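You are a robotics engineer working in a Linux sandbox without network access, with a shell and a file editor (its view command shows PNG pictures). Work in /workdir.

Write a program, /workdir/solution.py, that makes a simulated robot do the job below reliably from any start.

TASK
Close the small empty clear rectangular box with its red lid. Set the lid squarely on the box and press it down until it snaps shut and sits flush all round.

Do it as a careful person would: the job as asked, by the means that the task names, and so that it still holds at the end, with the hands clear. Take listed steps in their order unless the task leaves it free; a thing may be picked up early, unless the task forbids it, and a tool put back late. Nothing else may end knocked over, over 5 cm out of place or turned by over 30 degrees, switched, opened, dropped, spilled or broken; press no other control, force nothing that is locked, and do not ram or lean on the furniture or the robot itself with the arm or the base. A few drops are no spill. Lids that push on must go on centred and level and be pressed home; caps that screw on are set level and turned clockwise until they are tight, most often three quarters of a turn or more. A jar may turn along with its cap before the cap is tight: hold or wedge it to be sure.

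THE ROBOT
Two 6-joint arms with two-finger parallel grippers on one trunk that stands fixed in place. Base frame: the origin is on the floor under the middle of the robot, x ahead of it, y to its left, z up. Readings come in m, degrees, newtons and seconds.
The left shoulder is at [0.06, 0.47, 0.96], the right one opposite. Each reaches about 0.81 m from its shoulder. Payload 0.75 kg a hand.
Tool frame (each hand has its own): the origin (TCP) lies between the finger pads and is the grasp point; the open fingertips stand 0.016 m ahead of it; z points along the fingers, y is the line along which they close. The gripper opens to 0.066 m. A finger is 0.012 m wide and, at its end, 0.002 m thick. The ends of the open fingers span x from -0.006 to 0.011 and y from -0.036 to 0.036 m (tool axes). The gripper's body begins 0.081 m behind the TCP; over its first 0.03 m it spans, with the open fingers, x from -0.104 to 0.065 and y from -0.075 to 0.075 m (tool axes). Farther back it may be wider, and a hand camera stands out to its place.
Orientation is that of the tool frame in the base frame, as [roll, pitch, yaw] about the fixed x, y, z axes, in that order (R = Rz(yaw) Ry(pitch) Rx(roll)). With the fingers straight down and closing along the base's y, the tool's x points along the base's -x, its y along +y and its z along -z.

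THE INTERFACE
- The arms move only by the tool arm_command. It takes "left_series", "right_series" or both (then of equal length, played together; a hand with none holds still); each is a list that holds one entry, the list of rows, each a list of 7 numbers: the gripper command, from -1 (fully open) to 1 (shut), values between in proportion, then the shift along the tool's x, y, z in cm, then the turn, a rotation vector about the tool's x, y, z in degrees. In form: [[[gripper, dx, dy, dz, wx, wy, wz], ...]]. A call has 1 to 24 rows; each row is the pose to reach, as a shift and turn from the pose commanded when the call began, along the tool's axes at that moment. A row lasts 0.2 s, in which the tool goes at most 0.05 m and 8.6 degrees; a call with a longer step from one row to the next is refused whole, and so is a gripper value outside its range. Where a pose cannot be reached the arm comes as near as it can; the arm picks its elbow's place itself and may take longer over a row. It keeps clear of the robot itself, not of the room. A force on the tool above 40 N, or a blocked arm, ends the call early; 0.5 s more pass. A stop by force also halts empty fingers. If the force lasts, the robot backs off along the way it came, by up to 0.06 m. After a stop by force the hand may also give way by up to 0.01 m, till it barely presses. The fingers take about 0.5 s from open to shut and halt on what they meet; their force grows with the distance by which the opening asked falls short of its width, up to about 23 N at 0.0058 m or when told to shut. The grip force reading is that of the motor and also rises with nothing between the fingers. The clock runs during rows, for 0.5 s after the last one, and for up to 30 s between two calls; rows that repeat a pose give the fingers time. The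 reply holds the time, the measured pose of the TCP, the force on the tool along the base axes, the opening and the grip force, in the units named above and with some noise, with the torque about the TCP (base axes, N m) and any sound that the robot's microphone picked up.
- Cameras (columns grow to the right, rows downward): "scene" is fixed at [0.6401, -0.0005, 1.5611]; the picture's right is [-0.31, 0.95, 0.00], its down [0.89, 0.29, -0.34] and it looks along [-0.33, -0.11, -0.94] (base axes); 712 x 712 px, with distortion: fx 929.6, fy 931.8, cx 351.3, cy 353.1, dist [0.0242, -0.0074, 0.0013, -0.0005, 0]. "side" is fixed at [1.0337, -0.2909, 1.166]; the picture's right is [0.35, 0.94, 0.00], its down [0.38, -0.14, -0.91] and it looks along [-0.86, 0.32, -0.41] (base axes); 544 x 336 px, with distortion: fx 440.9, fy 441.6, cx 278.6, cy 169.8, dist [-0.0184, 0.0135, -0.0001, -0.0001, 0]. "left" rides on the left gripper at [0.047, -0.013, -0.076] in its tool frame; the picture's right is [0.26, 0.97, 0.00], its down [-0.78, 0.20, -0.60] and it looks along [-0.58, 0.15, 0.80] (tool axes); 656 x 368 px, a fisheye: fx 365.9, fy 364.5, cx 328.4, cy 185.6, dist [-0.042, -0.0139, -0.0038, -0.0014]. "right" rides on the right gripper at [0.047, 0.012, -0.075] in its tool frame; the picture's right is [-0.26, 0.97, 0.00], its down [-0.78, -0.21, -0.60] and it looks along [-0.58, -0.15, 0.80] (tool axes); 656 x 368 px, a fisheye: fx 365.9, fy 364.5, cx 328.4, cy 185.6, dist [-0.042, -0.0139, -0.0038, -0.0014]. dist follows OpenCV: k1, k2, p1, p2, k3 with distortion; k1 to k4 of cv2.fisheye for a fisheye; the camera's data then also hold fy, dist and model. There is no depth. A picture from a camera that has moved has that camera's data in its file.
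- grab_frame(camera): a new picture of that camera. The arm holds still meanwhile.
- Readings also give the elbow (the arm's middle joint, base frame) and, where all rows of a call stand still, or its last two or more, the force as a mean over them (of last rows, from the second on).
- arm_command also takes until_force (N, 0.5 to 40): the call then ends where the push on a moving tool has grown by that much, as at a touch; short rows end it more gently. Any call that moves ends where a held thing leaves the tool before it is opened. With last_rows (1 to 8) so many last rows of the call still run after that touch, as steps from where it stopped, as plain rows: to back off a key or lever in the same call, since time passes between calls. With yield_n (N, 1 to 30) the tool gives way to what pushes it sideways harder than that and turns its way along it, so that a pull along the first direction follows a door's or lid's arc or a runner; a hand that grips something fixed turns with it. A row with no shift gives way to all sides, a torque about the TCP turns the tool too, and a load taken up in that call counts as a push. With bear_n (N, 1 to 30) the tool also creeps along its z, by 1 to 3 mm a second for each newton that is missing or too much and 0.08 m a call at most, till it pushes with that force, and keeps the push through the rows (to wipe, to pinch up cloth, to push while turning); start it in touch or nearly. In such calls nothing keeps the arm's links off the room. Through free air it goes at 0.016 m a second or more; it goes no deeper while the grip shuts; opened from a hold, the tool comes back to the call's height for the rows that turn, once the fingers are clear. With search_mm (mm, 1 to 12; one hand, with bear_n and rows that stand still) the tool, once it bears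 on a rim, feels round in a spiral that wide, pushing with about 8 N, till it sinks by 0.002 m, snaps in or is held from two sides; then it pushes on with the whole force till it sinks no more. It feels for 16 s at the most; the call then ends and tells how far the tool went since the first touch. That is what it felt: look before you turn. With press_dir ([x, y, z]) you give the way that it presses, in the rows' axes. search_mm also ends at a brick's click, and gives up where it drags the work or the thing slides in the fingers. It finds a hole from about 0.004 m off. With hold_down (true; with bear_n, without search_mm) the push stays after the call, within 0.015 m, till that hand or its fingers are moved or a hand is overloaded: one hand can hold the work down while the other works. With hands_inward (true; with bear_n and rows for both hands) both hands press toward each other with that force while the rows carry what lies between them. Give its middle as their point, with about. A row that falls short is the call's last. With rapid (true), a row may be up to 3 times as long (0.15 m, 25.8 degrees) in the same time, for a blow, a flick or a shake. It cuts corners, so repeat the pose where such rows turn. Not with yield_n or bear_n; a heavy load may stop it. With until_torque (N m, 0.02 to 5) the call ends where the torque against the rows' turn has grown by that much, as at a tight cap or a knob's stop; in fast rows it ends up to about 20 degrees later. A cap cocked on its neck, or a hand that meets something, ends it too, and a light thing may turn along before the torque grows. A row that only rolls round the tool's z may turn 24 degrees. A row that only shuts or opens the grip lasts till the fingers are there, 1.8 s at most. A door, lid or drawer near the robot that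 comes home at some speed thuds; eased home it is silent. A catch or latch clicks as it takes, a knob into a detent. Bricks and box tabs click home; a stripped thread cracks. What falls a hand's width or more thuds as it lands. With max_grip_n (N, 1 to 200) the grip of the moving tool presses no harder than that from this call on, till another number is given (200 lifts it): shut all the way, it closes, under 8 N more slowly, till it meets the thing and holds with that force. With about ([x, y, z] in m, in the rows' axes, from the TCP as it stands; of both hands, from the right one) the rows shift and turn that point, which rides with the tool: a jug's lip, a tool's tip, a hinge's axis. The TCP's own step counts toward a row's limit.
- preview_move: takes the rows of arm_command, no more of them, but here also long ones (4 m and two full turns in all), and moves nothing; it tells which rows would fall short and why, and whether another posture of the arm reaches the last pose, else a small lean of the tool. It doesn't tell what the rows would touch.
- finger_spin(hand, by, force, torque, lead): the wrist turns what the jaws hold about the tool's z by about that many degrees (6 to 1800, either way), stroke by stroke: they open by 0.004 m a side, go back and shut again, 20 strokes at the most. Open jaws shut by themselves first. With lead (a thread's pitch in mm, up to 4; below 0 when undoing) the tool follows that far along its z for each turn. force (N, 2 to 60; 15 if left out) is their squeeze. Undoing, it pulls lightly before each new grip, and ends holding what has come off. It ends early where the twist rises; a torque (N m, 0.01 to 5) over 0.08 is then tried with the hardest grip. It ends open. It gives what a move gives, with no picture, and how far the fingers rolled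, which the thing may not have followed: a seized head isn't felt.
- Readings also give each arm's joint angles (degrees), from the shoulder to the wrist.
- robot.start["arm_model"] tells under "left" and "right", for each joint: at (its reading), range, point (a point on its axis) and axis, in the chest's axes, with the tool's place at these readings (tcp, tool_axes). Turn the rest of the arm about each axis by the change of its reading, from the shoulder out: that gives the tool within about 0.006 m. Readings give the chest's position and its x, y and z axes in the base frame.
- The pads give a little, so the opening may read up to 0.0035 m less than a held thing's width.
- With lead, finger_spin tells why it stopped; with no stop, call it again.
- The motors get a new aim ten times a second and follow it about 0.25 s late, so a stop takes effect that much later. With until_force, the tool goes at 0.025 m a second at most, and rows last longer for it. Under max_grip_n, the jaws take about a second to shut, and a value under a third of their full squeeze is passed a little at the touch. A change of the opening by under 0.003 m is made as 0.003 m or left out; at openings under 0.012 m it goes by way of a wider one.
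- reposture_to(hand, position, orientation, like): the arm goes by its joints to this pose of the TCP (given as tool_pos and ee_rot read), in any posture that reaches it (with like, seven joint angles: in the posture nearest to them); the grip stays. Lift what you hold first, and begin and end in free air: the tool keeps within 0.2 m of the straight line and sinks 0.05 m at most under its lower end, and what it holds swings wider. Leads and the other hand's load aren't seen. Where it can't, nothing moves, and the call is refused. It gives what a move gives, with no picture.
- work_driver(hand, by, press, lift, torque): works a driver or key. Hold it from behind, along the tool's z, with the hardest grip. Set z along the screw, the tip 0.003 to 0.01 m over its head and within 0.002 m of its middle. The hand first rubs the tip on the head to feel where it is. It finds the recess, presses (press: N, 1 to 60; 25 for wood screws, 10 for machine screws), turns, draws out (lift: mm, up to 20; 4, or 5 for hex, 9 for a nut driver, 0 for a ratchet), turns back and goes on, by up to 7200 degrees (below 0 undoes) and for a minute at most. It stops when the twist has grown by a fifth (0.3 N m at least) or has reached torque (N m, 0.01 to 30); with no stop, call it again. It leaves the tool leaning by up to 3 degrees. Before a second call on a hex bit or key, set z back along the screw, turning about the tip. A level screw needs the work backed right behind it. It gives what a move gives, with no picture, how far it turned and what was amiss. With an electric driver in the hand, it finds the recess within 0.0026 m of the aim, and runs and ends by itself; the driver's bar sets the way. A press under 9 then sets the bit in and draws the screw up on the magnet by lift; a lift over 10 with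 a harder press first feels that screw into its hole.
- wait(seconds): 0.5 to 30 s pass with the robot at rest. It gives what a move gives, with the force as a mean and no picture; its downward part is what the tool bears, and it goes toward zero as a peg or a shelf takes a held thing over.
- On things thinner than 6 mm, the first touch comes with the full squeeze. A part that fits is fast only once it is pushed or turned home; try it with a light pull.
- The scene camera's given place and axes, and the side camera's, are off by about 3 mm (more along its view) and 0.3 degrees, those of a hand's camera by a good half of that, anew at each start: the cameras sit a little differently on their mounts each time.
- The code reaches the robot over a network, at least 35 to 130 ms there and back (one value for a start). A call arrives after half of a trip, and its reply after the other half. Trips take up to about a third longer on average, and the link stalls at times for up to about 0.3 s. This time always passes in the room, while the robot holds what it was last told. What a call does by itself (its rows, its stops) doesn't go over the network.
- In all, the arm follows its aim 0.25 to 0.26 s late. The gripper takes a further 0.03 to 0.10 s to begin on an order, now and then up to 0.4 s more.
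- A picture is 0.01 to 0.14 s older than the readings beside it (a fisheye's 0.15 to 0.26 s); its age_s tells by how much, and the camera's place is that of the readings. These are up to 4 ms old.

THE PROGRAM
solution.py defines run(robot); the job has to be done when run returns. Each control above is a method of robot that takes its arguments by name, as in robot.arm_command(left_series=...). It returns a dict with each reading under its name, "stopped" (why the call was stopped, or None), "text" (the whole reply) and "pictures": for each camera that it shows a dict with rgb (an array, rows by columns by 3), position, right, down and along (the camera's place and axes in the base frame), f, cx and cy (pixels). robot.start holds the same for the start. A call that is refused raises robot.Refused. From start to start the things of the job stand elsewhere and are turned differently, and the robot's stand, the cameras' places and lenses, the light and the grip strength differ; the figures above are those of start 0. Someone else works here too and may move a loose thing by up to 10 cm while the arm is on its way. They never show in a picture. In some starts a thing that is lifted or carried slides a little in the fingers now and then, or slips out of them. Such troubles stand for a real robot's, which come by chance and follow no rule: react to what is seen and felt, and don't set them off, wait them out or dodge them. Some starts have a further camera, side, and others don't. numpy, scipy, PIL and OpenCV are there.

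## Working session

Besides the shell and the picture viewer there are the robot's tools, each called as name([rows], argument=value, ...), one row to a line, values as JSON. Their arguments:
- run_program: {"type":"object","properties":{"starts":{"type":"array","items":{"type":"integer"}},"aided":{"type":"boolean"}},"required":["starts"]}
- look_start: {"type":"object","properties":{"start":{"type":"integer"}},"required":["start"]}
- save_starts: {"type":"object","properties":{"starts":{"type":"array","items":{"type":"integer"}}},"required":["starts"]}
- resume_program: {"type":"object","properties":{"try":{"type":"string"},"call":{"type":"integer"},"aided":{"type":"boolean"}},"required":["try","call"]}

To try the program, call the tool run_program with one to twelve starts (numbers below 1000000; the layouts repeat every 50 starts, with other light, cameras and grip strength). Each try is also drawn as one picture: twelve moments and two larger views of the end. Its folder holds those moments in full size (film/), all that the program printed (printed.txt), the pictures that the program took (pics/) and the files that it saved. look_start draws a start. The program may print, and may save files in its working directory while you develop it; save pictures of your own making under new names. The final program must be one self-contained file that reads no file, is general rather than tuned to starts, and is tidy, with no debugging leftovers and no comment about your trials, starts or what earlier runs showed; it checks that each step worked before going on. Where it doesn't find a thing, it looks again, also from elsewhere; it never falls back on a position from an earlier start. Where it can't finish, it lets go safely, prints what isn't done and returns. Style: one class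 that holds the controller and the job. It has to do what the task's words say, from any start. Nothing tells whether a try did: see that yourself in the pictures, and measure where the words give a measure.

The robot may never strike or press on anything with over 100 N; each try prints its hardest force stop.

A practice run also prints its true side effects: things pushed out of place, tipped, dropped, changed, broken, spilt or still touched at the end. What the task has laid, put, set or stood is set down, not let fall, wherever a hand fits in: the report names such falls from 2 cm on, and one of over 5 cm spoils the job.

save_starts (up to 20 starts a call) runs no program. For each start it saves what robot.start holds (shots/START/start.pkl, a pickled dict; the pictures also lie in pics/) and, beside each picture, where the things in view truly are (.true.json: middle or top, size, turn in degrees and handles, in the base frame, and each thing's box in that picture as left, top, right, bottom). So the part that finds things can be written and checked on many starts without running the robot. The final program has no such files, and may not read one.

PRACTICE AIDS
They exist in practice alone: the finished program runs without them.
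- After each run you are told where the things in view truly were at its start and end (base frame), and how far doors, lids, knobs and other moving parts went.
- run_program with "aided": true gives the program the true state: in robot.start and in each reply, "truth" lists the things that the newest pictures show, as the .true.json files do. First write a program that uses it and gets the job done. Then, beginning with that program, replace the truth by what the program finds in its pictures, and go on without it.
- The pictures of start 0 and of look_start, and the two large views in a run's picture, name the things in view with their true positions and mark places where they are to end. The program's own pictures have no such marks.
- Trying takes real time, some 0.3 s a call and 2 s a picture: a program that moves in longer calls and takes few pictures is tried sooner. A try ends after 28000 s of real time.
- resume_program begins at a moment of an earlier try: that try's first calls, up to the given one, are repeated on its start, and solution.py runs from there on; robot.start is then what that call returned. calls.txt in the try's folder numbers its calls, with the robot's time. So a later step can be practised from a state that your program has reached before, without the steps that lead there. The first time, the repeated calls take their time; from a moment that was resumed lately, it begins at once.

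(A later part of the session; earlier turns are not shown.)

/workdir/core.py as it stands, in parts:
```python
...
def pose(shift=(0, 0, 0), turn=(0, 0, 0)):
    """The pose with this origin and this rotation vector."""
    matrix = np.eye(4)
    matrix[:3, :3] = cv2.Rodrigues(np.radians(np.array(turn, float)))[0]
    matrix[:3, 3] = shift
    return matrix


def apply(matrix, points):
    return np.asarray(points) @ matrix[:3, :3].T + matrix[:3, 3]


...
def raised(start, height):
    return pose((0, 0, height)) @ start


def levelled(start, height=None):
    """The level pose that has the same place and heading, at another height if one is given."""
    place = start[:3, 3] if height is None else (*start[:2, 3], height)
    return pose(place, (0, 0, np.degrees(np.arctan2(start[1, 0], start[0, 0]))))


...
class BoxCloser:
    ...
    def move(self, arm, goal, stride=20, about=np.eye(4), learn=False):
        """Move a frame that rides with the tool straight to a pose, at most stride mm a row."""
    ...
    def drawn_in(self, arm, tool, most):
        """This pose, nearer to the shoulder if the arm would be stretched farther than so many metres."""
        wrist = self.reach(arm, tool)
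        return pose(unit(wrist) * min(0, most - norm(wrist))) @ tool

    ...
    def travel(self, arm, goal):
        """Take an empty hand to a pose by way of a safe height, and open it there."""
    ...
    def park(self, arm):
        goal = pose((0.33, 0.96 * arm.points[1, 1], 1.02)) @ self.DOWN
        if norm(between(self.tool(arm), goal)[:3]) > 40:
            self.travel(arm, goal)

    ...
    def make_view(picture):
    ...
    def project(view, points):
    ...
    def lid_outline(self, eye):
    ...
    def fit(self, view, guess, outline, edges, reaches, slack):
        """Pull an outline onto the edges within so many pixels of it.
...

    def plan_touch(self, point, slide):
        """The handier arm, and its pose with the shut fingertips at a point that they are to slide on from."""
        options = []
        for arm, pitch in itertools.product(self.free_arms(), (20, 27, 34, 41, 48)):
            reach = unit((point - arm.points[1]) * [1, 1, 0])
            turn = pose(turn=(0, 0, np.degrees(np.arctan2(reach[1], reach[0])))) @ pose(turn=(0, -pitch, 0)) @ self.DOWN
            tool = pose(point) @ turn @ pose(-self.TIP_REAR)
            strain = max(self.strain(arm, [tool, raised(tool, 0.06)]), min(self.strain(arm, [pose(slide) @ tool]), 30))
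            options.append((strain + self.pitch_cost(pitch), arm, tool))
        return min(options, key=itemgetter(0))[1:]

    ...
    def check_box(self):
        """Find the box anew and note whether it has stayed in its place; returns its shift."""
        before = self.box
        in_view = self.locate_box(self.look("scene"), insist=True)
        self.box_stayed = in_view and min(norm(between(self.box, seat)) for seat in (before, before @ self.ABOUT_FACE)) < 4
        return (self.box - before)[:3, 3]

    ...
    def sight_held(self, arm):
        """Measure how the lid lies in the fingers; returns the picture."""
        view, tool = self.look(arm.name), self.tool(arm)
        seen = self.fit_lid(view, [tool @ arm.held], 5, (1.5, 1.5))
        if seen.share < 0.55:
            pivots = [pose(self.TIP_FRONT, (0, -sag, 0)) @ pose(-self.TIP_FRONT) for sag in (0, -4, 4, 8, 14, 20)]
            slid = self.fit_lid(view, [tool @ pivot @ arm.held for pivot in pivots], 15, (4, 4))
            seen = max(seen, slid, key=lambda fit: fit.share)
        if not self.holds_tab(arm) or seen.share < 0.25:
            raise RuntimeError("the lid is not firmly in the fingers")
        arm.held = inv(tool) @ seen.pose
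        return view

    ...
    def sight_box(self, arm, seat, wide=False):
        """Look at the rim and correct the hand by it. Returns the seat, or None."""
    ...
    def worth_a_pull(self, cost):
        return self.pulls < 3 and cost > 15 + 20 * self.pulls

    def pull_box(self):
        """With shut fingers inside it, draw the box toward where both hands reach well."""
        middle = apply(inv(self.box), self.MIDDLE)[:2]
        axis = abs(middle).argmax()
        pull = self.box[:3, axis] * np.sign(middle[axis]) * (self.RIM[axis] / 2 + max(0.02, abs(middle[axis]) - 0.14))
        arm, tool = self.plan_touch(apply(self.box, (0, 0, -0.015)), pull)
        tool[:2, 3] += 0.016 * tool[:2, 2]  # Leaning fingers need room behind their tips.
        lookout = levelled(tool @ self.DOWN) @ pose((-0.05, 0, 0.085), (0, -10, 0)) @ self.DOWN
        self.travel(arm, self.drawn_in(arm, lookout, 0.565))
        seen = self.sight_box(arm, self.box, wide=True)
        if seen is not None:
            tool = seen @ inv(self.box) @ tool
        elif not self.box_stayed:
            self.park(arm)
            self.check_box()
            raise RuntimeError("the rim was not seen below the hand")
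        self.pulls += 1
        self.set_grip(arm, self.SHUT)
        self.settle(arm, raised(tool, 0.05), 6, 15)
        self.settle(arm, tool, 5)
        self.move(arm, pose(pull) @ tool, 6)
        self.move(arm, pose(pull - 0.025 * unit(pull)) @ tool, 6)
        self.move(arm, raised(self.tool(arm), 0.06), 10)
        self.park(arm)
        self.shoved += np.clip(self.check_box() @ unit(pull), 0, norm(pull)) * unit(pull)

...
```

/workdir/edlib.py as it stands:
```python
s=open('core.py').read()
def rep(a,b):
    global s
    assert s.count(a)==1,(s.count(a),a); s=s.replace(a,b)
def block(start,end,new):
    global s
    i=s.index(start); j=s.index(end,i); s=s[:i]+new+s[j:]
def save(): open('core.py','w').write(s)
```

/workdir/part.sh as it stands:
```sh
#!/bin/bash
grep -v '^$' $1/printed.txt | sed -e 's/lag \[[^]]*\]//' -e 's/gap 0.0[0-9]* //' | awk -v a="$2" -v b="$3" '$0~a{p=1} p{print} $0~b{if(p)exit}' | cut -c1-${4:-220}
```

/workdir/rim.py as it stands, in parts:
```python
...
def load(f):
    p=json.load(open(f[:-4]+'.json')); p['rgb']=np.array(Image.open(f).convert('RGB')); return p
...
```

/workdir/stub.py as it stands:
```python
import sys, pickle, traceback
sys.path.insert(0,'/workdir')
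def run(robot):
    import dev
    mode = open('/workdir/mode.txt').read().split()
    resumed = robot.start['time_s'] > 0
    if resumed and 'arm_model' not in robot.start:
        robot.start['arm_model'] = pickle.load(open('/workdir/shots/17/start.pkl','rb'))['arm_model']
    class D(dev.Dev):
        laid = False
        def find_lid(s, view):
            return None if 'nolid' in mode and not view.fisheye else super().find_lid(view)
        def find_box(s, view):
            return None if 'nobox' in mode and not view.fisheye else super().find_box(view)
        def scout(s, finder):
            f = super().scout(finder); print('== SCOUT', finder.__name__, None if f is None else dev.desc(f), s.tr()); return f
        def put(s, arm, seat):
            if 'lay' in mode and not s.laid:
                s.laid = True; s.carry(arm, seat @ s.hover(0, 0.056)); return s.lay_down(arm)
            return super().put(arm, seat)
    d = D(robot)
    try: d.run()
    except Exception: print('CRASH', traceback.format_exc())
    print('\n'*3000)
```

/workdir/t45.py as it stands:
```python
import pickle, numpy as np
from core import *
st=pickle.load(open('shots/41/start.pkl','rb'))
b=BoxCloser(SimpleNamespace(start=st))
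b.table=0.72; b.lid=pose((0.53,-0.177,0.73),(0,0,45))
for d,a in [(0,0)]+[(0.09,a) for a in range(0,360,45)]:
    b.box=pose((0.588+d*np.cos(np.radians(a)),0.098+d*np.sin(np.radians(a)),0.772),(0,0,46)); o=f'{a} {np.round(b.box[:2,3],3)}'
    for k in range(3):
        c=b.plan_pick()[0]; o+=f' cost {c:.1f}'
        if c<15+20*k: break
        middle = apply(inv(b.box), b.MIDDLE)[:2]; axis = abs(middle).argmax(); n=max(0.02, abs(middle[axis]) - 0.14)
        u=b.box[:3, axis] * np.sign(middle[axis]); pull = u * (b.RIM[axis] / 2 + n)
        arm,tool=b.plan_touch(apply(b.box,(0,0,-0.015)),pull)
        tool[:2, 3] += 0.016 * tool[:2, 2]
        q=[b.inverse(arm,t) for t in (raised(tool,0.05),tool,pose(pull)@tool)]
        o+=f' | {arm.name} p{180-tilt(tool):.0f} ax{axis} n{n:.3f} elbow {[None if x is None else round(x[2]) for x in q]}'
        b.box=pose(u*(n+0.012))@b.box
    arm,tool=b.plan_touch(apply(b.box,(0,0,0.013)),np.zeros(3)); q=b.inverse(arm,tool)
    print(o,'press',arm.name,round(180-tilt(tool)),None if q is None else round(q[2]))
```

```bash
cd /workdir && ./part.sh runs/068_start41 '== take' 'Trouble' 230; echo ......; ./part.sh runs/068_start41 '== put' 'Trouble' 230 | tail -62; echo ......; ./part.sh runs/068_start464 '== pull_box' '== pick' 200 | grep -v 'lid scene'
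```

```text
== take call 18 t 40.0 right [ 0.5188 -0.1803  0.7199] rpy [ 0.   0.  45.3] 22 0.0 0.003
    19 r err [-2.3 -0.9 -2.   0.2  0.5  0.1] q [ 25.   6. 111.  12.  43. -27.] F [-10.8, -4.9, 0.0]   box [0.559, 0.072, 0.75] -133.0 t0 lid [0.53, -0.177, 0.738] -135.0 t0
    20 r err [-0.3  1.5  0.3  0.3  0.3 -0.3] q [ 25.  22. 118.  22.  20. -39.] F [3.2, 0.5, 6.5]   box [0.559, 0.072, 0.75] -133.0 t0 lid [0.53, -0.177, 0.738] -135.0 t0
  [21] lid right share 0.99 [ 0.5395 -0.1854  0.7373] rpy [ 1.2 -1.8 41.3] d [20.7 -5.1 17.4  2.1 -0.5 -4. ]  box [0.559, 0.072, 0.75] -133.0 t0 lid [0.53, -0.177, 0.738] -135.0 t0
     cal right [ 0.8 -0.5  1.  -1.9  1.2 -1.6] rest [ 0.8  2.4 -1.9  0.2  0.  -0.1]
    22 r err [-0.8  0.4 -1.2  0.4  0.4 -0. ] q [ 25.  30. 114.  30.  16. -44.] F [-11.8, -4.1, 7.5]  
  [23] lid right share 0.98 [ 0.5197 -0.181   0.733 ] rpy [ 0.  -0.5 45.2] d [ 0.9 -0.7  0.8  0.4 -0.3 -0.1]  box [0.559, 0.072, 0.75] -133.0 t0 lid [0.53, -0.177, 0.738] -135.0 t0
     cal right [ 0.8 -0.4  1.  -2.2  1.4 -1.3] rest [-0.2  2.5 -2.1  0.4  0.3 -0.1]
    25 r err [-0.9  0.6  0.7  0.1  0.3 -0.3] q [ 25.  33. 113.  34.  13. -47.] F [-8.8, -5.6, 8.0]  
  [26] lid right share 0.75 [ 0.5209 -0.179   0.7333] rpy [ 0.1 -1.8 45.7] d [ 2.1  1.3  1.   1.4 -1.1  0.4]  box [0.559, 0.072, 0.75] -133.0 t0 lid [0.53, -0.177, 0.738] -135.0 t0
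     cal right [ 0.7 -0.6  1.3 -3.5  2.1 -0.1] rest [-3.2  3.3 -4.1  0.9  1.2  0. ]
    27 r err [-0.   2.3  0.4  0.2 -0.2  0.2] q [ 25.  34. 113.  44.  11. -58.] F [-6.8, -2.0, 6.1]  
    28 r err [ 1.   1.   0.3  0.2 -0.2 -0. ] q [ 25.  34. 112.  44.  11. -58.] F [-4.3, -2.3, 6.6]  
    29 r err [-0.4 -0.6 -0.6  0.1  0.1 -0.4] q [ 25.  34. 113.  43.  11. -57.] F [10.2, 5.2, -11.1]  
    30 r err [-4.  -4.6 -0.4  0.3  1.4 -1.2] q [ 25.  35. 111.  39.  13. -52.] F [-24.3, -14.2, 21.6]   box [0.559, 0.072, 0.75] -133.0 t0 lid [0.53, -0.177, 0.738] -135.0 t0
   !! 31 stopped in row 6 (right hand): the force on the tool passed its limit at 40 N (the readings are from after the stop); the commanded pose is now the measured one
    31 r err [-5.2 -6.   2.8  0.3  1.4 -1.7] q [ 25.  35. 111.  39.  13. -51.] F [-0.2, -1.0, 5.7]   box [0.559, 0.072, 0.75] -133.0 t0 lid [0.53, -0.177, 0.738] -135.0 t0
Trouble: the right arm was stopped: stopped in row 6 (right hand): the force on the tool passed its limit at 40 N (the readings are from after the stop); the commanded pose is now the measured one
......
  [92] lid right share 0.66 [ 0.4962 -0.0834  0.8374] rpy [ 0.3 -6.3 52.7] d [-0.  -0.5 -4.2 -2.6  2.3  0.2]  box [0.488, 0.014, 0.75] -121.0 t0 lid [0.507, -0.078, 0.844] -128.0 t7
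  held: tip front [-80.3   0.7  -6.5] rot [ -0.2 -21.3  -0.5] gap 0.049
    93 r err [-3.  -2.1 -4.6 -0.7  0.3  0.2] q [ 44.  32.  94.  20.  22. -26.] F [-12.5, -12.3, 2.7]   box [0.488, 0.014, 0.75] -121.0 t0 lid [0.484, 0.015, 0.845] -122.0 t10
  [94] lid right share 0.53 [0.4746 0.0096 0.8392] rpy [-0.2 -9.1 58.7] d [ 0.   0.2 -0.2 -0.2  0.  -0. ]  box [0.488, 0.014, 0.75] -121.0 t0 lid [0.484, 0.015, 0.845] -122.0 t10
  [94] lid right share 0.51 [0.4744 0.01   0.8397] rpy [ 0.1 -9.7 58.9] d [-0.2  0.6  0.2  0.4 -0.   0.2]  box [0.488, 0.014, 0.75] -121.0 t0 lid [0.484, 0.015, 0.845] -122.0 t10
  held: tip front [-80.4   0.6  -6.5] rot [ -0.1 -21.5  -0.5] gap 0.049
  [95] lid scene share 0.92 [0.4774 0.0159 0.8406] rpy [-0.1 -9.7 57.7] d [ 2.8  6.3  1.3  0.5 -0.2 -0.9]  box [0.488, 0.014, 0.75] -121.0 t0 lid [0.484, 0.015, 0.846] -122.0 t10
     cal right [ 1.1 -0.1  0.3 -2.8  1.5 -0. ] rest [-1.9  3.3 -0.3  0.7  0.6  0. ]
    96 r err [-0.4 -0.4 -3.1 -0.6 -0.   0.1] q [ 43.  32.  95.  22.  22. -30.] F [13.6, 12.9, -6.6]  
    97 r err [-0.  -1.1 -0.6 -0.2  0.  -0.1] q [ 43.  31.  95.  23.  22. -30.] F [13.9, 13.9, -5.9]  
  [98] lid right share 0.51 [0.4776 0.0103 0.8443] rpy [ -0.  -10.   58.6] d [-0.3  0.   0.2  0.2 -0.1  0.1]  box [0.488, 0.014, 0.75] -121.0 t0 lid [0.485, 0.01, 0.85] -121.0 t10
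  [98] lid right share 0.55 [0.4709 0.0103 0.8491] rpy [  1.6 -12.2  60.6] d [-7.   0.   5.   2.9  0.2  2.5]  box [0.488, 0.014, 0.75] -121.0 t0 lid [0.485, 0.01, 0.85] -121.0 t10
  held: tip front [-78.2  -2.8  -8.6] rot [ -2.7 -19.1  -2.2] gap 0.049
     cal right [ 1.2 -0.1  0.5 -3.2  1.   0.1] rest [-1.9  3.9 -0.4  0.9  0.6  0. ]
  BOXFIT right wide share 0.94 d [0.9 1.  0.4 0.2 0.5 1.2] rel [ -7.4   7.   73.8   0.6 -12.3   1.2] true [-5.   0.6 69.5] yaw 0.0 tilt 10
    99 r err [-3.9 -1.2 -5.6 -0.4  0.3  0.5] q [ 44.  37.  89.  15.  24. -23.] F [-13.7, -12.6, 3.5]  
    100 r err [ 1.   0.5  0.8 -0.1  0.1  0. ] q [ 44.  36.  88.  15.  25. -21.] F [-2.2, -1.8, -9.9]  
  [101] lid right share 0.45 [0.4866 0.0203 0.8286] rpy [-0.1 -7.3 59.4] d [ 0.9 -3.1 -1.  -2.3  1.2 -0.4]  box [0.488, 0.014, 0.75] -121.0 t0 lid [0.5, 0.022, 0.831] -122.0 t8
  [101] lid right share 0.54 [0.4889 0.0214 0.8261] rpy [-2.4 -6.6 56.6] d [ 3.1 -1.9 -3.5 -4.  -0.3 -3.4]  box [0.488, 0.014, 0.75] -121.0 t0 lid [0.5, 0.022, 0.831] -122.0 t8
  held: tip front [-77.1  -2.8  -9.8] rot [  0.7 -22.4   0.3] gap 0.049
     cal right [ 1.2 -0.1  0.4 -3.   1.1  0.1] rest [-1.2  3.5 -0.3  0.8  0.4  0. ]
  BOXFIT right near share 0.86 d [ 0.9  0.6 -0.4 -0.3 -0.1 -0.8] rel [10.  -4.1 52.6 -2.  -7.  -2.4] true [13.1 -6.1 50.5] yaw -1.0 tilt 8
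    102 r err [ 1.3 -0.7  1.1  0.  -0.2 -0.3] q [ 42.  36.  96.  34.  18. -43.] F [14.1, 12.7, -9.2]  
    103 r err [-0.  -1.5 -0.2  0.   0.  -0.1] q [ 42.  38.  96.  38.  16. -47.] F [0.7, 0.9, 5.8]  
    104 r err [ 0.6  0.4  1.9  0.1 -0.2 -0.1] q [ 42.  40.  93.  35.  17. -44.] F [-13.1, -11.9, 8.1]   box [0.495, 0.022, 0.75] -122.0 t0 lid [0.493, 0.017, 0.799] -120.0 t12
    105 r err [-0.2  1.   3.9  0.6 -0.4 -0.2] q [ 43.  41.  88.  23.  24. -32.] F [-13.7, -12.3, 7.8]   box [0.496, 0.025, 0.751] -122.0 t1 lid [0.494, 0.021, 0.796] -120.0 t9
    106 r err [-0.4  2.4  4.7  0.9 -0.4 -0.1] q [ 44.  43.  80.  15.  35. -23.] F [-13.4, -13.8, 8.9]   box [0.497, 0.026, 0.751] -122.0 t0 lid [0.495, 0.024, 0.793] -120.0 t6
== let_go call 107 t 203.5 right
    109 r err [-1.3  0.8 -1.2  0.3  0.2  0.3] q [ 43.  40.  86.  16.  34. -25.] F [15.5, 15.7, -7.4]   box [0.497, 0.031, 0.75] -119.0 t0 lid [0.494, 0.025, 0.788] -119.0 t7
== survey call 109 t 207.0
    110 r err [-2.8 -0.9 -2.2  0.2  0.2  0.4] q [ 43.  27.  78.  12.  54. -19.] F [1.1, -0.6, -9.7]   box [0.497, 0.031, 0.75] -119.0 t0 lid [0.494, 0.025, 0.788] -119.0 t7
    111 r err [-2.3  5.7  4.6  1.7 -1.5  1.1] q [  4. -18. 115.   2.  81.   3.] F [14.4, 2.3, 2.5]   box [0.497, 0.031, 0.75] -119.0 t0
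  [112] lid scene share 1.00 [0.4849 0.025  0.7781] rpy [-3.6 -5.3 61.5] d [-1.1 -1.  -5.7  3.1 -5.7 -1.6]  box [0.497, 0.031, 0.75] -119.0 t0
  [112] lid scene share 1.00 [0.4824 0.0249 0.7685] rpy [-0.  -0.1 62.6] d [ -3.6  -1.1 -15.3   0.1  -0.1  -0.4]  box [0.497, 0.031, 0.75] -119.0 t0
  [112] lid scene share 1.00 [0.485  0.025  0.7783] rpy [-3.6 -5.4 61.5] d [ 0.1 -0.   0.2  0.1 -0.   0. ]  box [0.497, 0.031, 0.75] -119.0 t0
  [112] lid scene share 1.00 [0.4824 0.0249 0.7685] rpy [-0.  -0.1 62.6] d [-0.   0.  -0.   0.1 -0.1 -0. ]  box [0.497, 0.031, 0.75] -119.0 t0
== press call 112 t 213.3
    113 l err [-3.  -0.2 -4.6  0.4  0.1  0.1] q [47. 21. 90. -1. 43.  1.] F [-8.4, 10.1, 0.0]   box [0.497, 0.031, 0.75] -119.0 t0 lid [0.494, 0.025, 0.788] -119.0 t7
    114 l err [ 0.5 -2.4  0.8 -0.  -0.1 -0.1] q [47. 26. 94. -0. 33.  0.] F [1.8, -2.3, 5.8]   box [0.497, 0.031, 0.75] -119.0 t0 lid [0.494, 0.025, 0.788] -119.0 t7
  [115] lid left share 0.92 [0.4946 0.0295 0.7773] rpy [ 1.4 -8.  58.6] d [12.2  4.7  3.   7.6 -2.7 -3.9]  box [0.497, 0.031, 0.75] -119.0 t0 lid [0.494, 0.025, 0.788] -119.0 t7
     cal left [-0.5 -0.6  3.   6.8 -4.7  0.6] rest [ 9.2  2.  -1.9  1.6 -1.2  0.2]
    116 l err [-3.   0.9 -5.6  0.1  0.4 -0.1] q [ 48.  47.  63. -10.  47.   3.] F [-14.6, 16.9, 1.0]  
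    117 l err [-0.8 -0.9 -3.2  0.1  0.2 -0.2] q [ 48.  47.  62. -10.  47.   2.] F [-6.1, 7.7, 1.1]  
    118 l err [ 0.1 -0.1 -1.7  0.1  0.1 -0.2] q [ 48.  49.  63. -10.  45.   2.] F [2.2, -2.9, 5.5]  
    119 l err [-0.2  0.8 -1.6  0.   0.1 -0.1] q [ 48.  50.  63. -10.  44.   3.] F [1.1, -2.9, 6.3]   box [0.497, 0.031, 0.75] -119.0 t0 lid [0.494, 0.025, 0.788] -119.0 t7
    120 l err [ 1.5 -0.8  2.3 -0.2 -0.2  0. ] q [ 48.  50.  63. -10.  44.   3.] F [-14.0, 16.0, 5.6]   box [0.498, 0.03, 0.75] -119.0 t0 lid [0.495, 0.024, 0.788] -119.0 t7
    121 l err [ 3.2 -2.5  6.  -0.4 -0.9  0. ] q [ 48.  50.  63. -11.  43.   3.] F [5.5, -3.9, 11.7]   box [0.498, 0.03, 0.75] -119.0 t0 lid [0.495, 0.024, 0.788] -119.0 t7
    122 l err [ 4.4 -3.3 10.1 -0.8 -1.2 -0.2] q [ 48.  50.  64. -11.  42.   3.] F [10.3, -12.9, 11.8]   box [0.498, 0.03, 0.75] -119.0 t0 lid [0.495, 0.024, 0.788] -119.0 t7
    123 l err [ 5.4 -3.8 14.1 -1.1 -1.4 -0.2] q [ 48.  49.  64. -11.  41.   3.] F [7.7, -9.0, 15.3]   box [0.498, 0.029, 0.75] -119.0 t0 lid [0.496, 0.024, 0.788] -119.0 t7
    124 l err [ 6.4 -4.5 18.1 -1.2 -1.7 -0.3] q [ 48.  49.  65. -11.  41.   3.] F [3.9, -2.2, 17.1]   box [0.499, 0.029, 0.75] -119.0 t0 lid [0.496, 0.023, 0.788] -119.0 t7
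    125 l err [ 7.3 -5.1 21.8 -1.5 -2.2 -0.3] q [ 48.  49.  65. -11.  40.   3.] F [7.4, -7.2, 20.2]   box [0.499, 0.029, 0.75] -119.0 t0 lid [0.496, 0.022, 0.788] -119.0 t7
    126 l err [ 8.2 -5.7 25.9 -1.7 -2.4 -0.2] q [ 48.  49.  65. -11.  39.   4.] F [2.4, -2.2, 22.1]   box [0.499, 0.029, 0.75] -119.0 t0 lid [0.496, 0.022, 0.788] -119.0 t7
    127 l err [ 9.5 -6.6 30.1 -2.  -2.6 -0.3] q [ 48.  49.  66. -11.  39.   3.] F [3.1, -4.5, 23.6]   box [0.5, 0.028, 0.75] -119.0 t0 lid [0.497, 0.021, 0.788] -119.0 t7
    128 l err [10.7 -8.  34.3 -2.5 -3.1 -0.2] q [ 48.  49.  66. -11.  38.   4.] F [-6.7, 7.8, 25.1]   box [0.5, 0.027, 0.75] -119.0 t0 lid [0.497, 0.02, 0.788] -119.0 t7
    129 l err [11.8 -9.3 38.5 -2.7 -3.3 -0.1] q [ 48.  49.  66. -11.  37.   4.] F [-9.7, 12.3, 24.6]   box [0.501, 0.027, 0.75] -119.0 t0 lid [0.497, 0.02, 0.788] -119.0 t7
    130 l err [ 13.2 -10.9  42.5  -3.2  -3.7  -0.2] q [ 48.  49.  67. -12.  36.   4.] F [-13.1, 16.1, 25.8]   box [0.502, 0.026, 0.75] -119.0 t0 lid [0.498, 0.018, 0.788] -119.0 t7
    131 l err [ 14.4 -12.2  46.3  -3.3  -4.   -0.3] q [ 48.  49.  67. -12.  36.   4.] F [3.9, -5.9, 32.4]   box [0.502, 0.026, 0.75] -119.0 t0 lid [0.498, 0.018, 0.788] -119.0 t7
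    132 l err [ 15.7 -13.8  50.5  -3.8  -4.3  -0.5] q [ 48.  49.  67. -11.  35.   4.] F [-3.0, 3.4, 30.9]   box [0.502, 0.025, 0.75] -119.0 t0 lid [0.498, 0.017, 0.788] -119.0 t7
    133 l err [ 16.9 -15.   54.6  -4.   -4.8  -0.6] q [ 48.  49.  68. -12.  34.   4.] F [1.4, -1.6, 34.6]   box [0.503, 0.025, 0.75] -119.0 t0 lid [0.499, 0.016, 0.788] -119.0 t7
    134 l err [ 18.  -16.1  58.5  -4.5  -5.1  -0.7] q [ 48.  48.  68. -12.  33.   4.] F [7.1, -8.5, 35.9]   box [0.503, 0.025, 0.75] -119.0 t0 lid [0.499, 0.016, 0.788] -119.0 t7
    135 l err [ 0.3 -0.2 -5.3  0.2  0.   0.1] q [ 48.  47.  62. -10.  48.   3.] F [2.9, -3.8, -8.2]   box [0.503, 0.025, 0.75] -119.0 t0 lid [0.498, 0.017, 0.788] -119.0 t7
Trouble: the lid does not snap
......
== pull_box call 3 t 6.5
    4 l err [-0.4  2.8  0.5 -0.1 -0.1  0.1] q [ 55.  11. 102.   0.  56.  -0.] F [-6.7, 9.7, 1.1]   box [0.336, 0.082, 0.75] -13.0 t0 lid [0.35, -0.1, 0.738] 180.0 t0
    5 l err [ 0.  -0.1  0.3 -0.2 -0.2  0.1] q [ 55.  19. 108.  -0.  43.   0.] F [1.7, -1.2, 6.0]   box [0.359, 0.038, 0.75] -14.0 t0 lid [0.35, -0.1, 0.738] 180.0 t0
     cal left [ 0.2  1.   1.3 -0.8 -2.8  0.6] rest [ 1.  -0.9  3.5 -0.3 -0.3 -0.1]
  PULLFIT True True 0.89 [ 5.3  0.7 14.7  0.4  1.1  4.6] [5.3 0.7 0.  0.  0.  4.6]  box [0.363, 0.032, 0.75] -14.0 t0 lid [0.35, -0.1, 0.738] 180.0 t0
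    8 l err [ 1.  -0.1 -0.8  0.1 -0.1 -0.1] q [ 54.  26. 103.  -2.  32.   5.] F [-8.4, 10.0, 4.0]  
    9 l err [ 6.2 -7.5 22.2 -2.2 -1.8 -0.2] q [ 54.  30. 103.  -3.  25.   6.] F [-10.6, 16.7, 25.2]  
Trouble: something holds the left arm back
== recover call 9 t 23.3
    10 l err [ 0.8  2.  -1.7  0.1 -0.1  0. ] q [54. 17. 96. -2. 45.  5.] F [0.3, 0.4, -9.1]   box [0.368, 0.023, 0.75] -14.0 t0 lid [0.35, -0.1, 0.738] 180.0 t0
    11 l err [-0.6 -0.4  1.1 -1.  -1.  -0.1] q [  3. -17. 115.   1.  81.   3.] F [13.0, -1.6, 2.3]   box [0.368, 0.023, 0.75] -14.0 t0 lid [0.35, -0.1, 0.738] 180.0 t0
== survey call 11 t 29.0
  box [0.3637 0.0262 0.7836] rpy [  0.    0.  165.7]
== pick call 12 t 29.0
```

```bash
cd /workdir && cat > t46.py <<'EOF'
import pickle,json,glob,sys
from core import *
run=sys.argv[1]; want=[int(a) for a in sys.argv[2:]]
rec=pickle.load(open(run+'/rec.pkl','rb'))
pics=[p for p in sorted(glob.glob(run+'/pics/*.png')) if not p.split('/')[-1].startswith('000')]
st=pickle.load(open('shots/41/start.pkl','rb')); b=BoxCloser(SimpleNamespace(start=st))
out=[]
for r,p in zip(rec,pics):
    if r['n'] not in want: continue
    d=json.load(open(p[:-3]+'json')); im=cv2.imread(p); d['rgb']=im[...,::-1]
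    v=b.make_view(d); v.pose=r['pose']
    big=cv2.resize(im,None,fx=1,fy=1)
    for (g,a,f,s),c in zip(r['fits'],((0,255,0),(255,255,0))):
        pts,_=b.lid_outline(apply(inv(f),v.pose[:3,3]))
        for u in b.project(v,apply(f,pts)): cv2.circle(big,tuple(int(round(x)) for x in u),1,c,-1)
    out.append(np.hstack([big,cv2.cvtColor(np.clip(v.red*600,0,255).astype(np.uint8),cv2.COLOR_GRAY2BGR)]))
cv2.imwrite('/tmp/v.png',np.vstack(out))
EOF
python3 t46.py runs/068_start41 94 98 101
```

```text
(no output)
```

View /tmp/v.png

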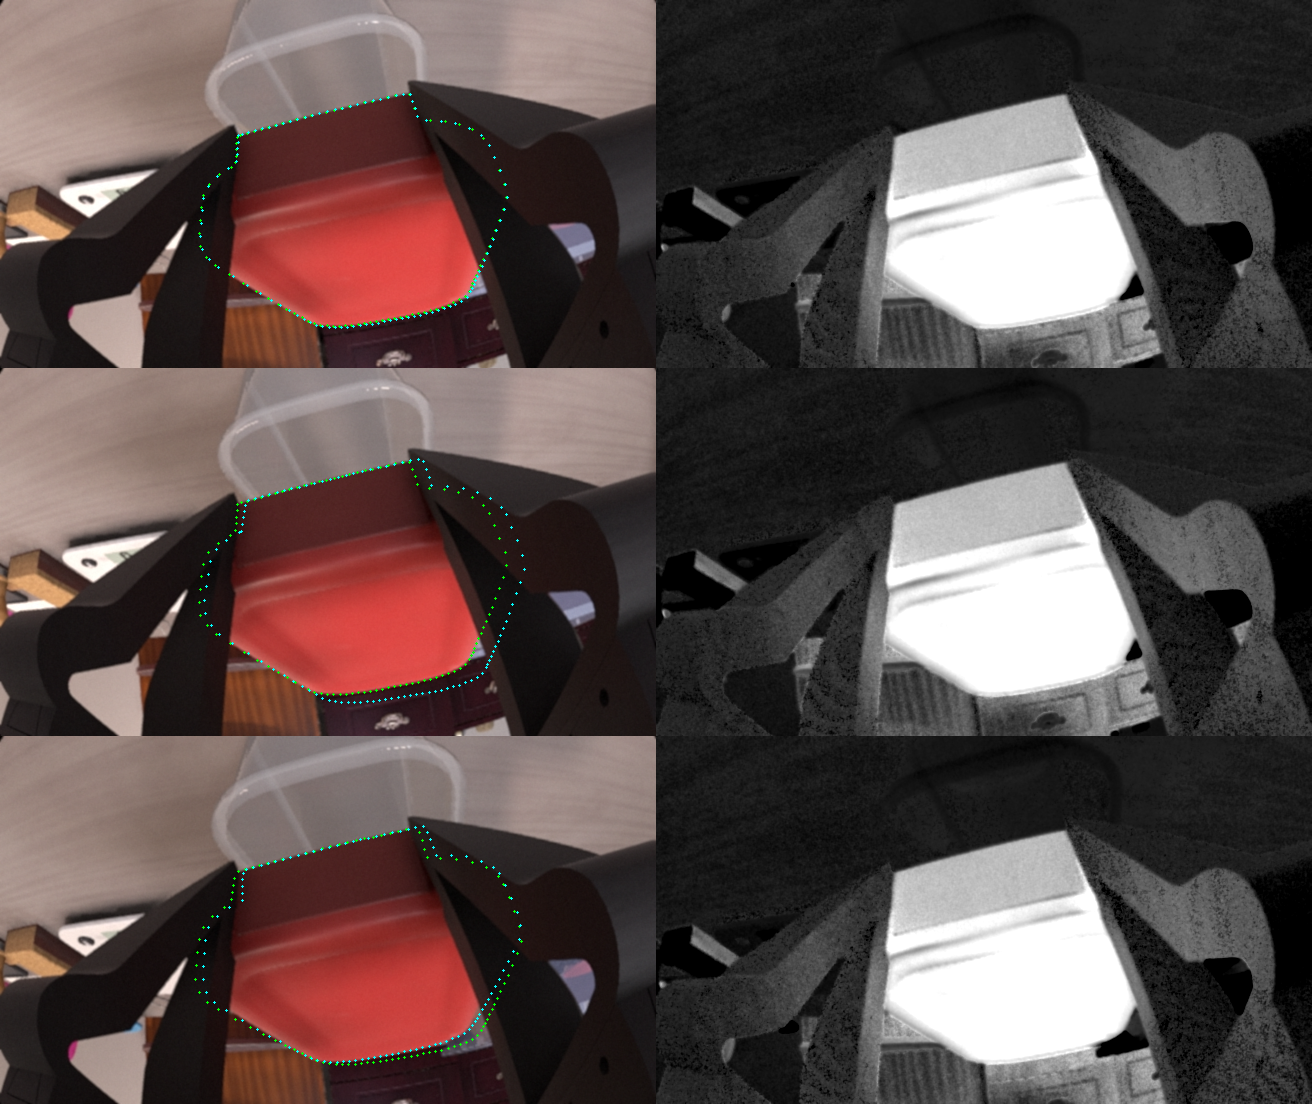

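```bash
cd /workdir && cp core.py core_v15.py && cat > e7.py <<'EOF'
from edlib import *
rep('''            seen = max(seen, slid, key=lambda fit: fit.share)
''','''            seen = slid if slid.share > seen.share + 0.1 else seen
''')
rep('''    def plan_touch(self, point, slide):
        """The handier arm, and its pose with the shut fingertips at a point that they are to slide on from."""
''','''    def plan_touch(self, point, slide, past=0):
        """The handier arm, and its pose with the shut fingertips at a point, or so far past it, before they slide on."""
''')
rep("            tool = pose(point) @ turn @ pose(-self.TIP_REAR)\n","            tool = pose(point) @ turn @ pose([0, 0, past] - self.TIP_REAR)\n")
rep("        return self.pulls < 3 and cost > 15 + 20 * self.pulls\n",
    "        return self.pulls < 3 and cost > 15 + 20 * self.pulls and norm((self.box[:3, 3] - self.MIDDLE)[:2]) > 0.09\n")
block('''        arm, tool = self.plan_touch(apply(self.box, (0, 0, -0.015)), pull)''','''        self.pulls += 1''','''        arm, tool = self.plan_touch(self.box[:3, 3], pull, 0.018)
        seat, lookout = self.box, levelled(tool @ self.DOWN) @ pose((-0.05, 0, 0.085), (0, -10, 0)) @ self.DOWN
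        self.travel(arm, self.drawn_in(arm, lookout, 0.565))
        for first in (True, False):
            seen = self.sight_box(arm, seat, wide=first)
            if seen is not None:
                tool, seat = seen @ inv(seat) @ tool, seen
            elif not self.box_stayed:
                self.park(arm)
                self.check_box()
                raise RuntimeError("the rim was not seen below the hand")
            if first:
                self.move(arm, self.drawn_in(arm, raised(lookout, -0.005), 0.565), learn=True)
''')
save()
EOF
python3 e7.py && sed -i 's/arm,tool=b.plan_touch(apply(b.box,(0,0,-0.015)),pull)/arm,tool=b.plan_touch(b.box[:3,3],pull,0.018)/; /tool\[:2, 3\] += 0.016/d' t45.py && python3 t45.py; cp stub.py solution.py
```

```text
0 [0.588 0.098] cost inf | left p27 ax0 n0.026 elbow [53, 54, 57] cost 4.5 press left 27 60
0 [0.678 0.098] cost inf | left p48 ax0 n0.089 elbow [45, 43, 51] cost 4.8 press left 41 50
45 [0.652 0.162] cost inf | left p34 ax0 n0.116 elbow [54, 54, 64] cost 4.5 press left 27 59
90 [0.588 0.188] cost 9.0 press left 20 68
135 [0.524 0.162] cost 5.4 press left 20 82
180 [0.498 0.098] cost 1.7 press left 20 76
225 [0.524 0.034] cost 0.6 press left 27 62
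270 [0.588 0.008] cost 1.7 press left 41 53
315 [0.652 0.034] cost inf | right p20 ax0 n0.025 elbow [None, None, None] cost 4.8 press left 48 47
```

run_program(starts=[41,91,441,491,541,591,464,514,664,714], aided=true)

```text
start 41: the program ran to its end; ended at 119 s after 72 calls; force stops 0; side effects: none; picture: runs/069_start41/film.png
truly, at the start (base frame, m): sample box middle [0.588, 0.098, 0.75], turned -134.0 degrees; cord lock middle [0.36, 0.75, 0.73], turned -125.0 degrees; plastic dish middle [0.399, 0.724, 0.739], turned -135.0 degrees; cord lock middle [0.383, 0.755, 0.73], turned 15.0 degrees; burred cord lock middle [0.373, 0.673, 0.73], turned -50.0 degrees; cord lock without plunger middle [0.399, 0.741, 0.73], turned -95.0 degrees; cord lock middle [0.397, 0.781, 0.73], turned 65.0 degrees; burred cord lock middle [0.423, 0.72, 0.73], turned -87.0 degrees; cord lock middle [0.422, 0.756, 0.73], turned -165.0 degrees; burred cord lock middle [0.444, 0.76, 0.73], turned -105.0 degrees; cord lock middle [0.45, 0.697, 0.73], turned -53.0 degrees; cord lock middle [0.453, 0.745, 0.73], turned -145.0 degrees; cord lock middle [0.456, 0.712, 0.73], turned -173.0 degrees; cord lock middle [0.456, 0.728, 0.73], turned 5.0 degrees; lid middle [0.53, -0.177, 0.738], turned -135.0 degrees; table label middle [0.594, 0.852, 0.72], turned -106.0 degrees
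truly, at the end (base frame, m): sample box middle [0.527, 0.135, 0.75], turned -130.0 degrees; storage box middle [0.494, 0.416, 0.788], turned -129.0 degrees; burred cord lock middle [0.373, 0.673, 0.73], turned -50.0 degrees; cord lock middle [0.45, 0.697, 0.73], turned -53.0 degrees; plastic dish middle [0.399, 0.724, 0.739], turned -135.0 degrees; burred cord lock middle [0.423, 0.72, 0.73], turned -87.0 degrees; cord lock middle [0.456, 0.712, 0.73], turned -173.0 degrees; cord lock without plunger middle [0.399, 0.741, 0.73], turned -95.0 degrees; cord lock middle [0.36, 0.75, 0.73], turned -125.0 degrees; cord lock middle [0.456, 0.728, 0.73], turned 5.0 degrees; cord lock middle [0.383, 0.755, 0.73], turned 15.0 degrees; cord lock middle [0.453, 0.745, 0.73], turned -145.0 degrees; cord lock middle [0.422, 0.756, 0.73], turned -165.0 degrees; lid middle [0.527, 0.135, 0.779], turned -130.0 degrees; burred cord lock middle [0.444, 0.76, 0.73], turned -105.0 degrees
truly, parts that move: kitchen scale tare button slides from 0 (shut) to 2 (open) mm: -0 at the start, -0 to -0 on the way, -0 at the end

start 91: the program ran to its end; ended at 419 s after 216 calls; force stops 0; side effects: none; picture: runs/069_start91/film.png
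truly, at the start (base frame, m): sample box middle [0.588, 0.098, 0.75], turned -134.0 degrees; cord lock middle [0.36, 0.75, 0.73], turned -125.0 degrees; plastic dish middle [0.399, 0.724, 0.739], turned -135.0 degrees; cord lock middle [0.383, 0.755, 0.73], turned 15.0 degrees; burred cord lock middle [0.372, 0.673, 0.73], turned -50.0 degrees; cord lock without plunger middle [0.398, 0.741, 0.73], turned -95.0 degrees; cord lock middle [0.397, 0.781, 0.73], turned 65.0 degrees; burred cord lock middle [0.423, 0.72, 0.73], turned -87.0 degrees; cord lock middle [0.422, 0.756, 0.73], turned -165.0 degrees; burred cord lock middle [0.444, 0.76, 0.73], turned -105.0 degrees; cord lock middle [0.449, 0.697, 0.73], turned -53.0 degrees; cord lock middle [0.453, 0.745, 0.73], turned -145.0 degrees; cord lock middle [0.456, 0.712, 0.73], turned -173.0 degrees; cord lock middle [0.456, 0.728, 0.73], turned 5.0 degrees; lid middle [0.53, -0.177, 0.738], turned -135.0 degrees; table label middle [0.593, 0.852, 0.72], turned -106.0 degrees
truly, at the end (base frame, m): sample box middle [0.563, 0.07, 0.75], turned -133.0 degrees; storage box middle [0.493, 0.416, 0.788], turned -129.0 degrees; burred cord lock middle [0.372, 0.673, 0.73], turned -50.0 degrees; cord lock middle [0.449, 0.697, 0.73], turned -53.0 degrees; plastic dish middle [0.399, 0.724, 0.739], turned -135.0 degrees; burred cord lock middle [0.423, 0.72, 0.73], turned -87.0 degrees; cord lock middle [0.456, 0.712, 0.73], turned -173.0 degrees; cord lock without plunger middle [0.398, 0.741, 0.73], turned -95.0 degrees; cord lock middle [0.36, 0.75, 0.73], turned -125.0 degrees; cord lock middle [0.456, 0.728, 0.73], turned 5.0 degrees; cord lock middle [0.383, 0.755, 0.73], turned 15.0 degrees; cord lock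 middle [0.453, 0.745, 0.73], turned -145.0 degrees; cord lock middle [0.422, 0.756, 0.73], turned -165.0 degrees; burred cord lock middle [0.444, 0.76, 0.73], turned -105.0 degrees; cord lock middle [0.397, 0.781, 0.73], turned 65.0 degrees
truly, parts that move: kitchen scale tare button slides from 0 (shut) to 2 (open) mm: -0 at the start, -0 to -0 on the way, -0 at the end

start 441: the program ran to its end; ended at 147 s after 85 calls; force stops 0; side effects: none; picture: runs/069_start441/film.png
truly, at the start (base frame, m): sample box middle [0.588, 0.098, 0.75], turned -134.0 degrees; storage box middle [0.494, 0.416, 0.788], turned -129.0 degrees; lid middle [0.53, -0.177, 0.738], turned -135.0 degrees
truly, at the end (base frame, m): sample box middle [0.578, 0.089, 0.75], turned -129.0 degrees; storage box middle [0.494, 0.416, 0.788], turned -129.0 degrees
truly, parts that move: kitchen scale tare button slides from 0 (shut) to 2 (open) mm: -0 at the start, -0 to -0 on the way, -0 at the end

start 491: the program ran to its end; ended at 153 s after 89 calls; force stops 0; side effects: none; picture: runs/069_start491/film.png
truly, at the start (base frame, m): sample box middle [0.588, 0.098, 0.75], turned -134.0 degrees; lid middle [0.53, -0.177, 0.738], turned -135.0 degrees; storage box middle [0.493, 0.416, 0.788], turned -129.0 degrees; kitchen scale middle [0.75, 0.021, 0.729], turned -45.0 degrees
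truly, at the end (base frame, m): sample box middle [0.577, 0.087, 0.75], turned -129.0 degrees; storage box middle [0.493, 0.416, 0.788], turned -129.0 degrees; plastic dish middle [0.399, 0.724, 0.739], turned -135.0 degrees
truly, parts that move: black cord lock plunger slides from 0 (shut) to 3 (open) mm: -0 at the start, -0 to -0 on the way, -0 at the end; kitchen scale tare button slides from 0 (shut) to 2 (open) mm: -0 at the start, -0 to -0 on the way, -0 at the end

start 541: the program ran to its end; ended at 396 s after 224 calls; force stops 1, the hardest at 40 N; side effects: none; picture: runs/069_start541/film.png
truly, at the start (base frame, m): sample box middle [0.588, 0.098, 0.75], turned -134.0 degrees; lid middle [0.53, -0.177, 0.738], turned -135.0 degrees; storage box middle [0.493, 0.416, 0.788], turned -129.0 degrees
truly, at the end (base frame, m): sample box middle [0.525, 0.155, 0.75], turned -141.0 degrees; storage box middle [0.49, 0.417, 0.788], turned -130.0 degrees; cord lock middle [0.449, 0.697, 0.73], turned -53.0 degrees; plastic dish middle [0.399, 0.724, 0.739], turned -135.0 degrees; burred cord lock plunger middle [0.423, 0.713, 0.73], slid to -0.0 (shut 0.0, open 0.003); burred cord lock middle [0.423, 0.72, 0.73], turned -87.0 degrees; cord lock middle [0.456, 0.712, 0.73], turned -173.0 degrees; black cord lock plunger middle [0.356, 0.744, 0.73], slid to -0.0 (shut 0.0, open 0.003); cord lock without plunger middle [0.398, 0.741, 0.73], turned -95.0 degrees; cord lock middle [0.36, 0.75, 0.73], turned -125.0 degrees; cord lock middle [0.456, 0.728, 0.73], turned 5.0 degrees; cord lock middle [0.383, 0.755, 0.73], turned 15.0 degrees; black cord lock plunger middle [0.447, 0.74, 0.73], slid to -0.0 (shut 0.0, open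 0.003); black cord lock plunger middle [0.415, 0.754, 0.73], slid to -0.0 (shut 0.0, open 0.003); cord lock middle [0.453, 0.745, 0.73], turned -145.0 degrees; cord lock middle [0.422, 0.756, 0.73], turned -165.0 degrees
truly, parts that move: kitchen scale tare button slides from 0 (shut) to 2 (open) mm: -0 at the start, -0 to -0 on the way, -0 at the end; black cord lock plunger slides from 0 (shut) to 3 (open) mm: -0 at the start, -0 to -0 on the way, -0 at the end; burred cord lock plunger slides from 0 (shut) to 3 (open) mm: -0 at the start, -0 to -0 on the way, -0 at the end

start 591: the program ran to its end; ended at 199 s after 115 calls; force stops 0; side effects: none; picture: runs/069_start591/film.png
truly, at the start (base frame, m): sample box middle [0.588, 0.098, 0.75], turned -134.0 degrees; lid middle [0.53, -0.177, 0.738], turned -135.0 degrees; storage box middle [0.493, 0.416, 0.788], turned -129.0 degrees
truly, at the end (base frame, m): sample box middle [0.592, 0.185, 0.75], turned -133.0 degrees; storage box middle [0.493, 0.416, 0.788], turned -129.0 degrees; plastic dish middle [0.399, 0.724, 0.739], turned -135.0 degrees; cord lock middle [0.397, 0.781, 0.73], turned 65.0 degrees; lid middle [0.592, 0.185, 0.779], turned 47.0 degrees
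truly, parts that move: kitchen scale tare button slides from 0 (shut) to 2 (open) mm: -0 at the start, -0 to -0 on the way, -0 at the end

start 464: the program ran to its end; ended at 193 s after 107 calls; force stops 0; side effects: none; picture: runs/069_start464/film.png
truly, at the start (base frame, m): sample box middle [0.336, 0.082, 0.75], turned -13.0 degrees; lid middle [0.35, -0.1, 0.738], turned 180.0 degrees; kitchen scale tare button middle [0.559, -0.17, 0.739], slid to -0.0 (shut 0.0, open 0.002); sanding block middle [0.6, -0.265, 0.735], turned -178.0 degrees; kitchen scale middle [0.645, -0.115, 0.729], turned -90.0 degrees; rubber stamp middle [0.575, -0.345, 0.759], turned 180.0 degrees
truly, at the end (base frame, m): sample box middle [0.359, 0.023, 0.75], turned -9.0 degrees; rubber stamp middle [0.575, -0.345, 0.759], turned 180.0 degrees; ink pad middle [0.605, -0.445, 0.728], turned -90.0 degrees; sanding block middle [0.6, -0.265, 0.735], turned -178.0 degrees
truly, parts that move: kitchen scale tare button slides from 0 (shut) to 2 (open) mm: -0 at the start, -0 to -0 on the way, -0 at the end

start 514: the program ran to its end; ended at 200 s after 107 calls; force stops 0; side effects: none; picture: runs/069_start514/film.png
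truly, at the start (base frame, m): sample box middle [0.336, 0.082, 0.75], turned -12.0 degrees; lid middle [0.35, -0.1, 0.738], turned -180.0 degrees; kitchen scale tare button middle [0.559, -0.17, 0.739], slid to -0.0 (shut 0.0, open 0.002); sanding block middle [0.6, -0.265, 0.735], turned -178.0 degrees; kitchen scale middle [0.645, -0.115, 0.729], turned -90.0 degrees; rubber stamp middle [0.575, -0.345, 0.759], turned -180.0 degrees; storage box middle [0.743, 0.345, 0.788], turned -174.0 degrees
truly, at the end (base frame, m): sample box middle [0.351, 0.07, 0.75], turned -13.0 degrees; rubber stamp middle [0.575, -0.345, 0.759], turned -180.0 degrees; ink pad middle [0.605, -0.445, 0.728], turned -90.0 degrees; sanding block middle [0.6, -0.265, 0.735], turned -178.0 degrees
truly, parts that move: kitchen scale tare button slides from 0 (shut) to 2 (open) mm: -0 at the start, -0 to -0 on the way, -0 at the end

start 664: the program ran to its end; ended at 173 s after 98 calls; force stops 0; side effects: none; picture: runs/069_start664/film.png
truly, at the start (base frame, m): sample box middle [0.336, 0.082, 0.75], turned -12.0 degrees; lid middle [0.35, -0.1, 0.738], turned -180.0 degrees; kitchen scale tare button middle [0.559, -0.17, 0.739], slid to -0.0 (shut 0.0, open 0.002); sanding block middle [0.6, -0.265, 0.735], turned -178.0 degrees; kitchen scale middle [0.645, -0.115, 0.729], turned -90.0 degrees; rubber stamp middle [0.575, -0.345, 0.759], turned -180.0 degrees; storage box middle [0.743, 0.345, 0.788], turned -174.0 degrees
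truly, at the end (base frame, m): sample box middle [0.357, 0.071, 0.75], turned -11.0 degrees; rubber stamp middle [0.575, -0.345, 0.759], turned -180.0 degrees; ink pad middle [0.605, -0.445, 0.728], turned -90.0 degrees; sanding block middle [0.6, -0.265, 0.735], turned -178.0 degrees
truly, parts that move: kitchen scale tare button slides from 0 (shut) to 2 (open) mm: -0 at the start, -0 to -0 on the way, -0 at the end

start 714: the program ran to its end; ended at 180 s after 99 calls; force stops 0; side effects: none; picture: runs/069_start714/film.png
truly, at the start (base frame, m): sample box middle [0.336, 0.082, 0.75], turned -13.0 degrees; lid middle [0.35, -0.1, 0.738], turned 180.0 degrees; kitchen scale tare button middle [0.559, -0.17, 0.739], slid to -0.0 (shut 0.0, open 0.002); sanding block middle [0.6, -0.265, 0.735], turned -178.0 degrees; rubber stamp middle [0.575, -0.345, 0.759], turned 180.0 degrees; kitchen scale middle [0.645, -0.115, 0.729], turned -90.0 degrees
truly, at the end (base frame, m): sample box middle [0.355, 0.072, 0.75], turned -11.0 degrees; rubber stamp middle [0.575, -0.345, 0.759], turned 180.0 degrees; ink pad middle [0.605, -0.445, 0.728], turned -90.0 degrees; sanding block middle [0.6, -0.265, 0.735], turned -178.0 degrees
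truly, parts that move: kitchen scale tare button slides from 0 (shut) to 2 (open) mm: -0 at the start, -0 to -0 on the way, -0 at the end
```

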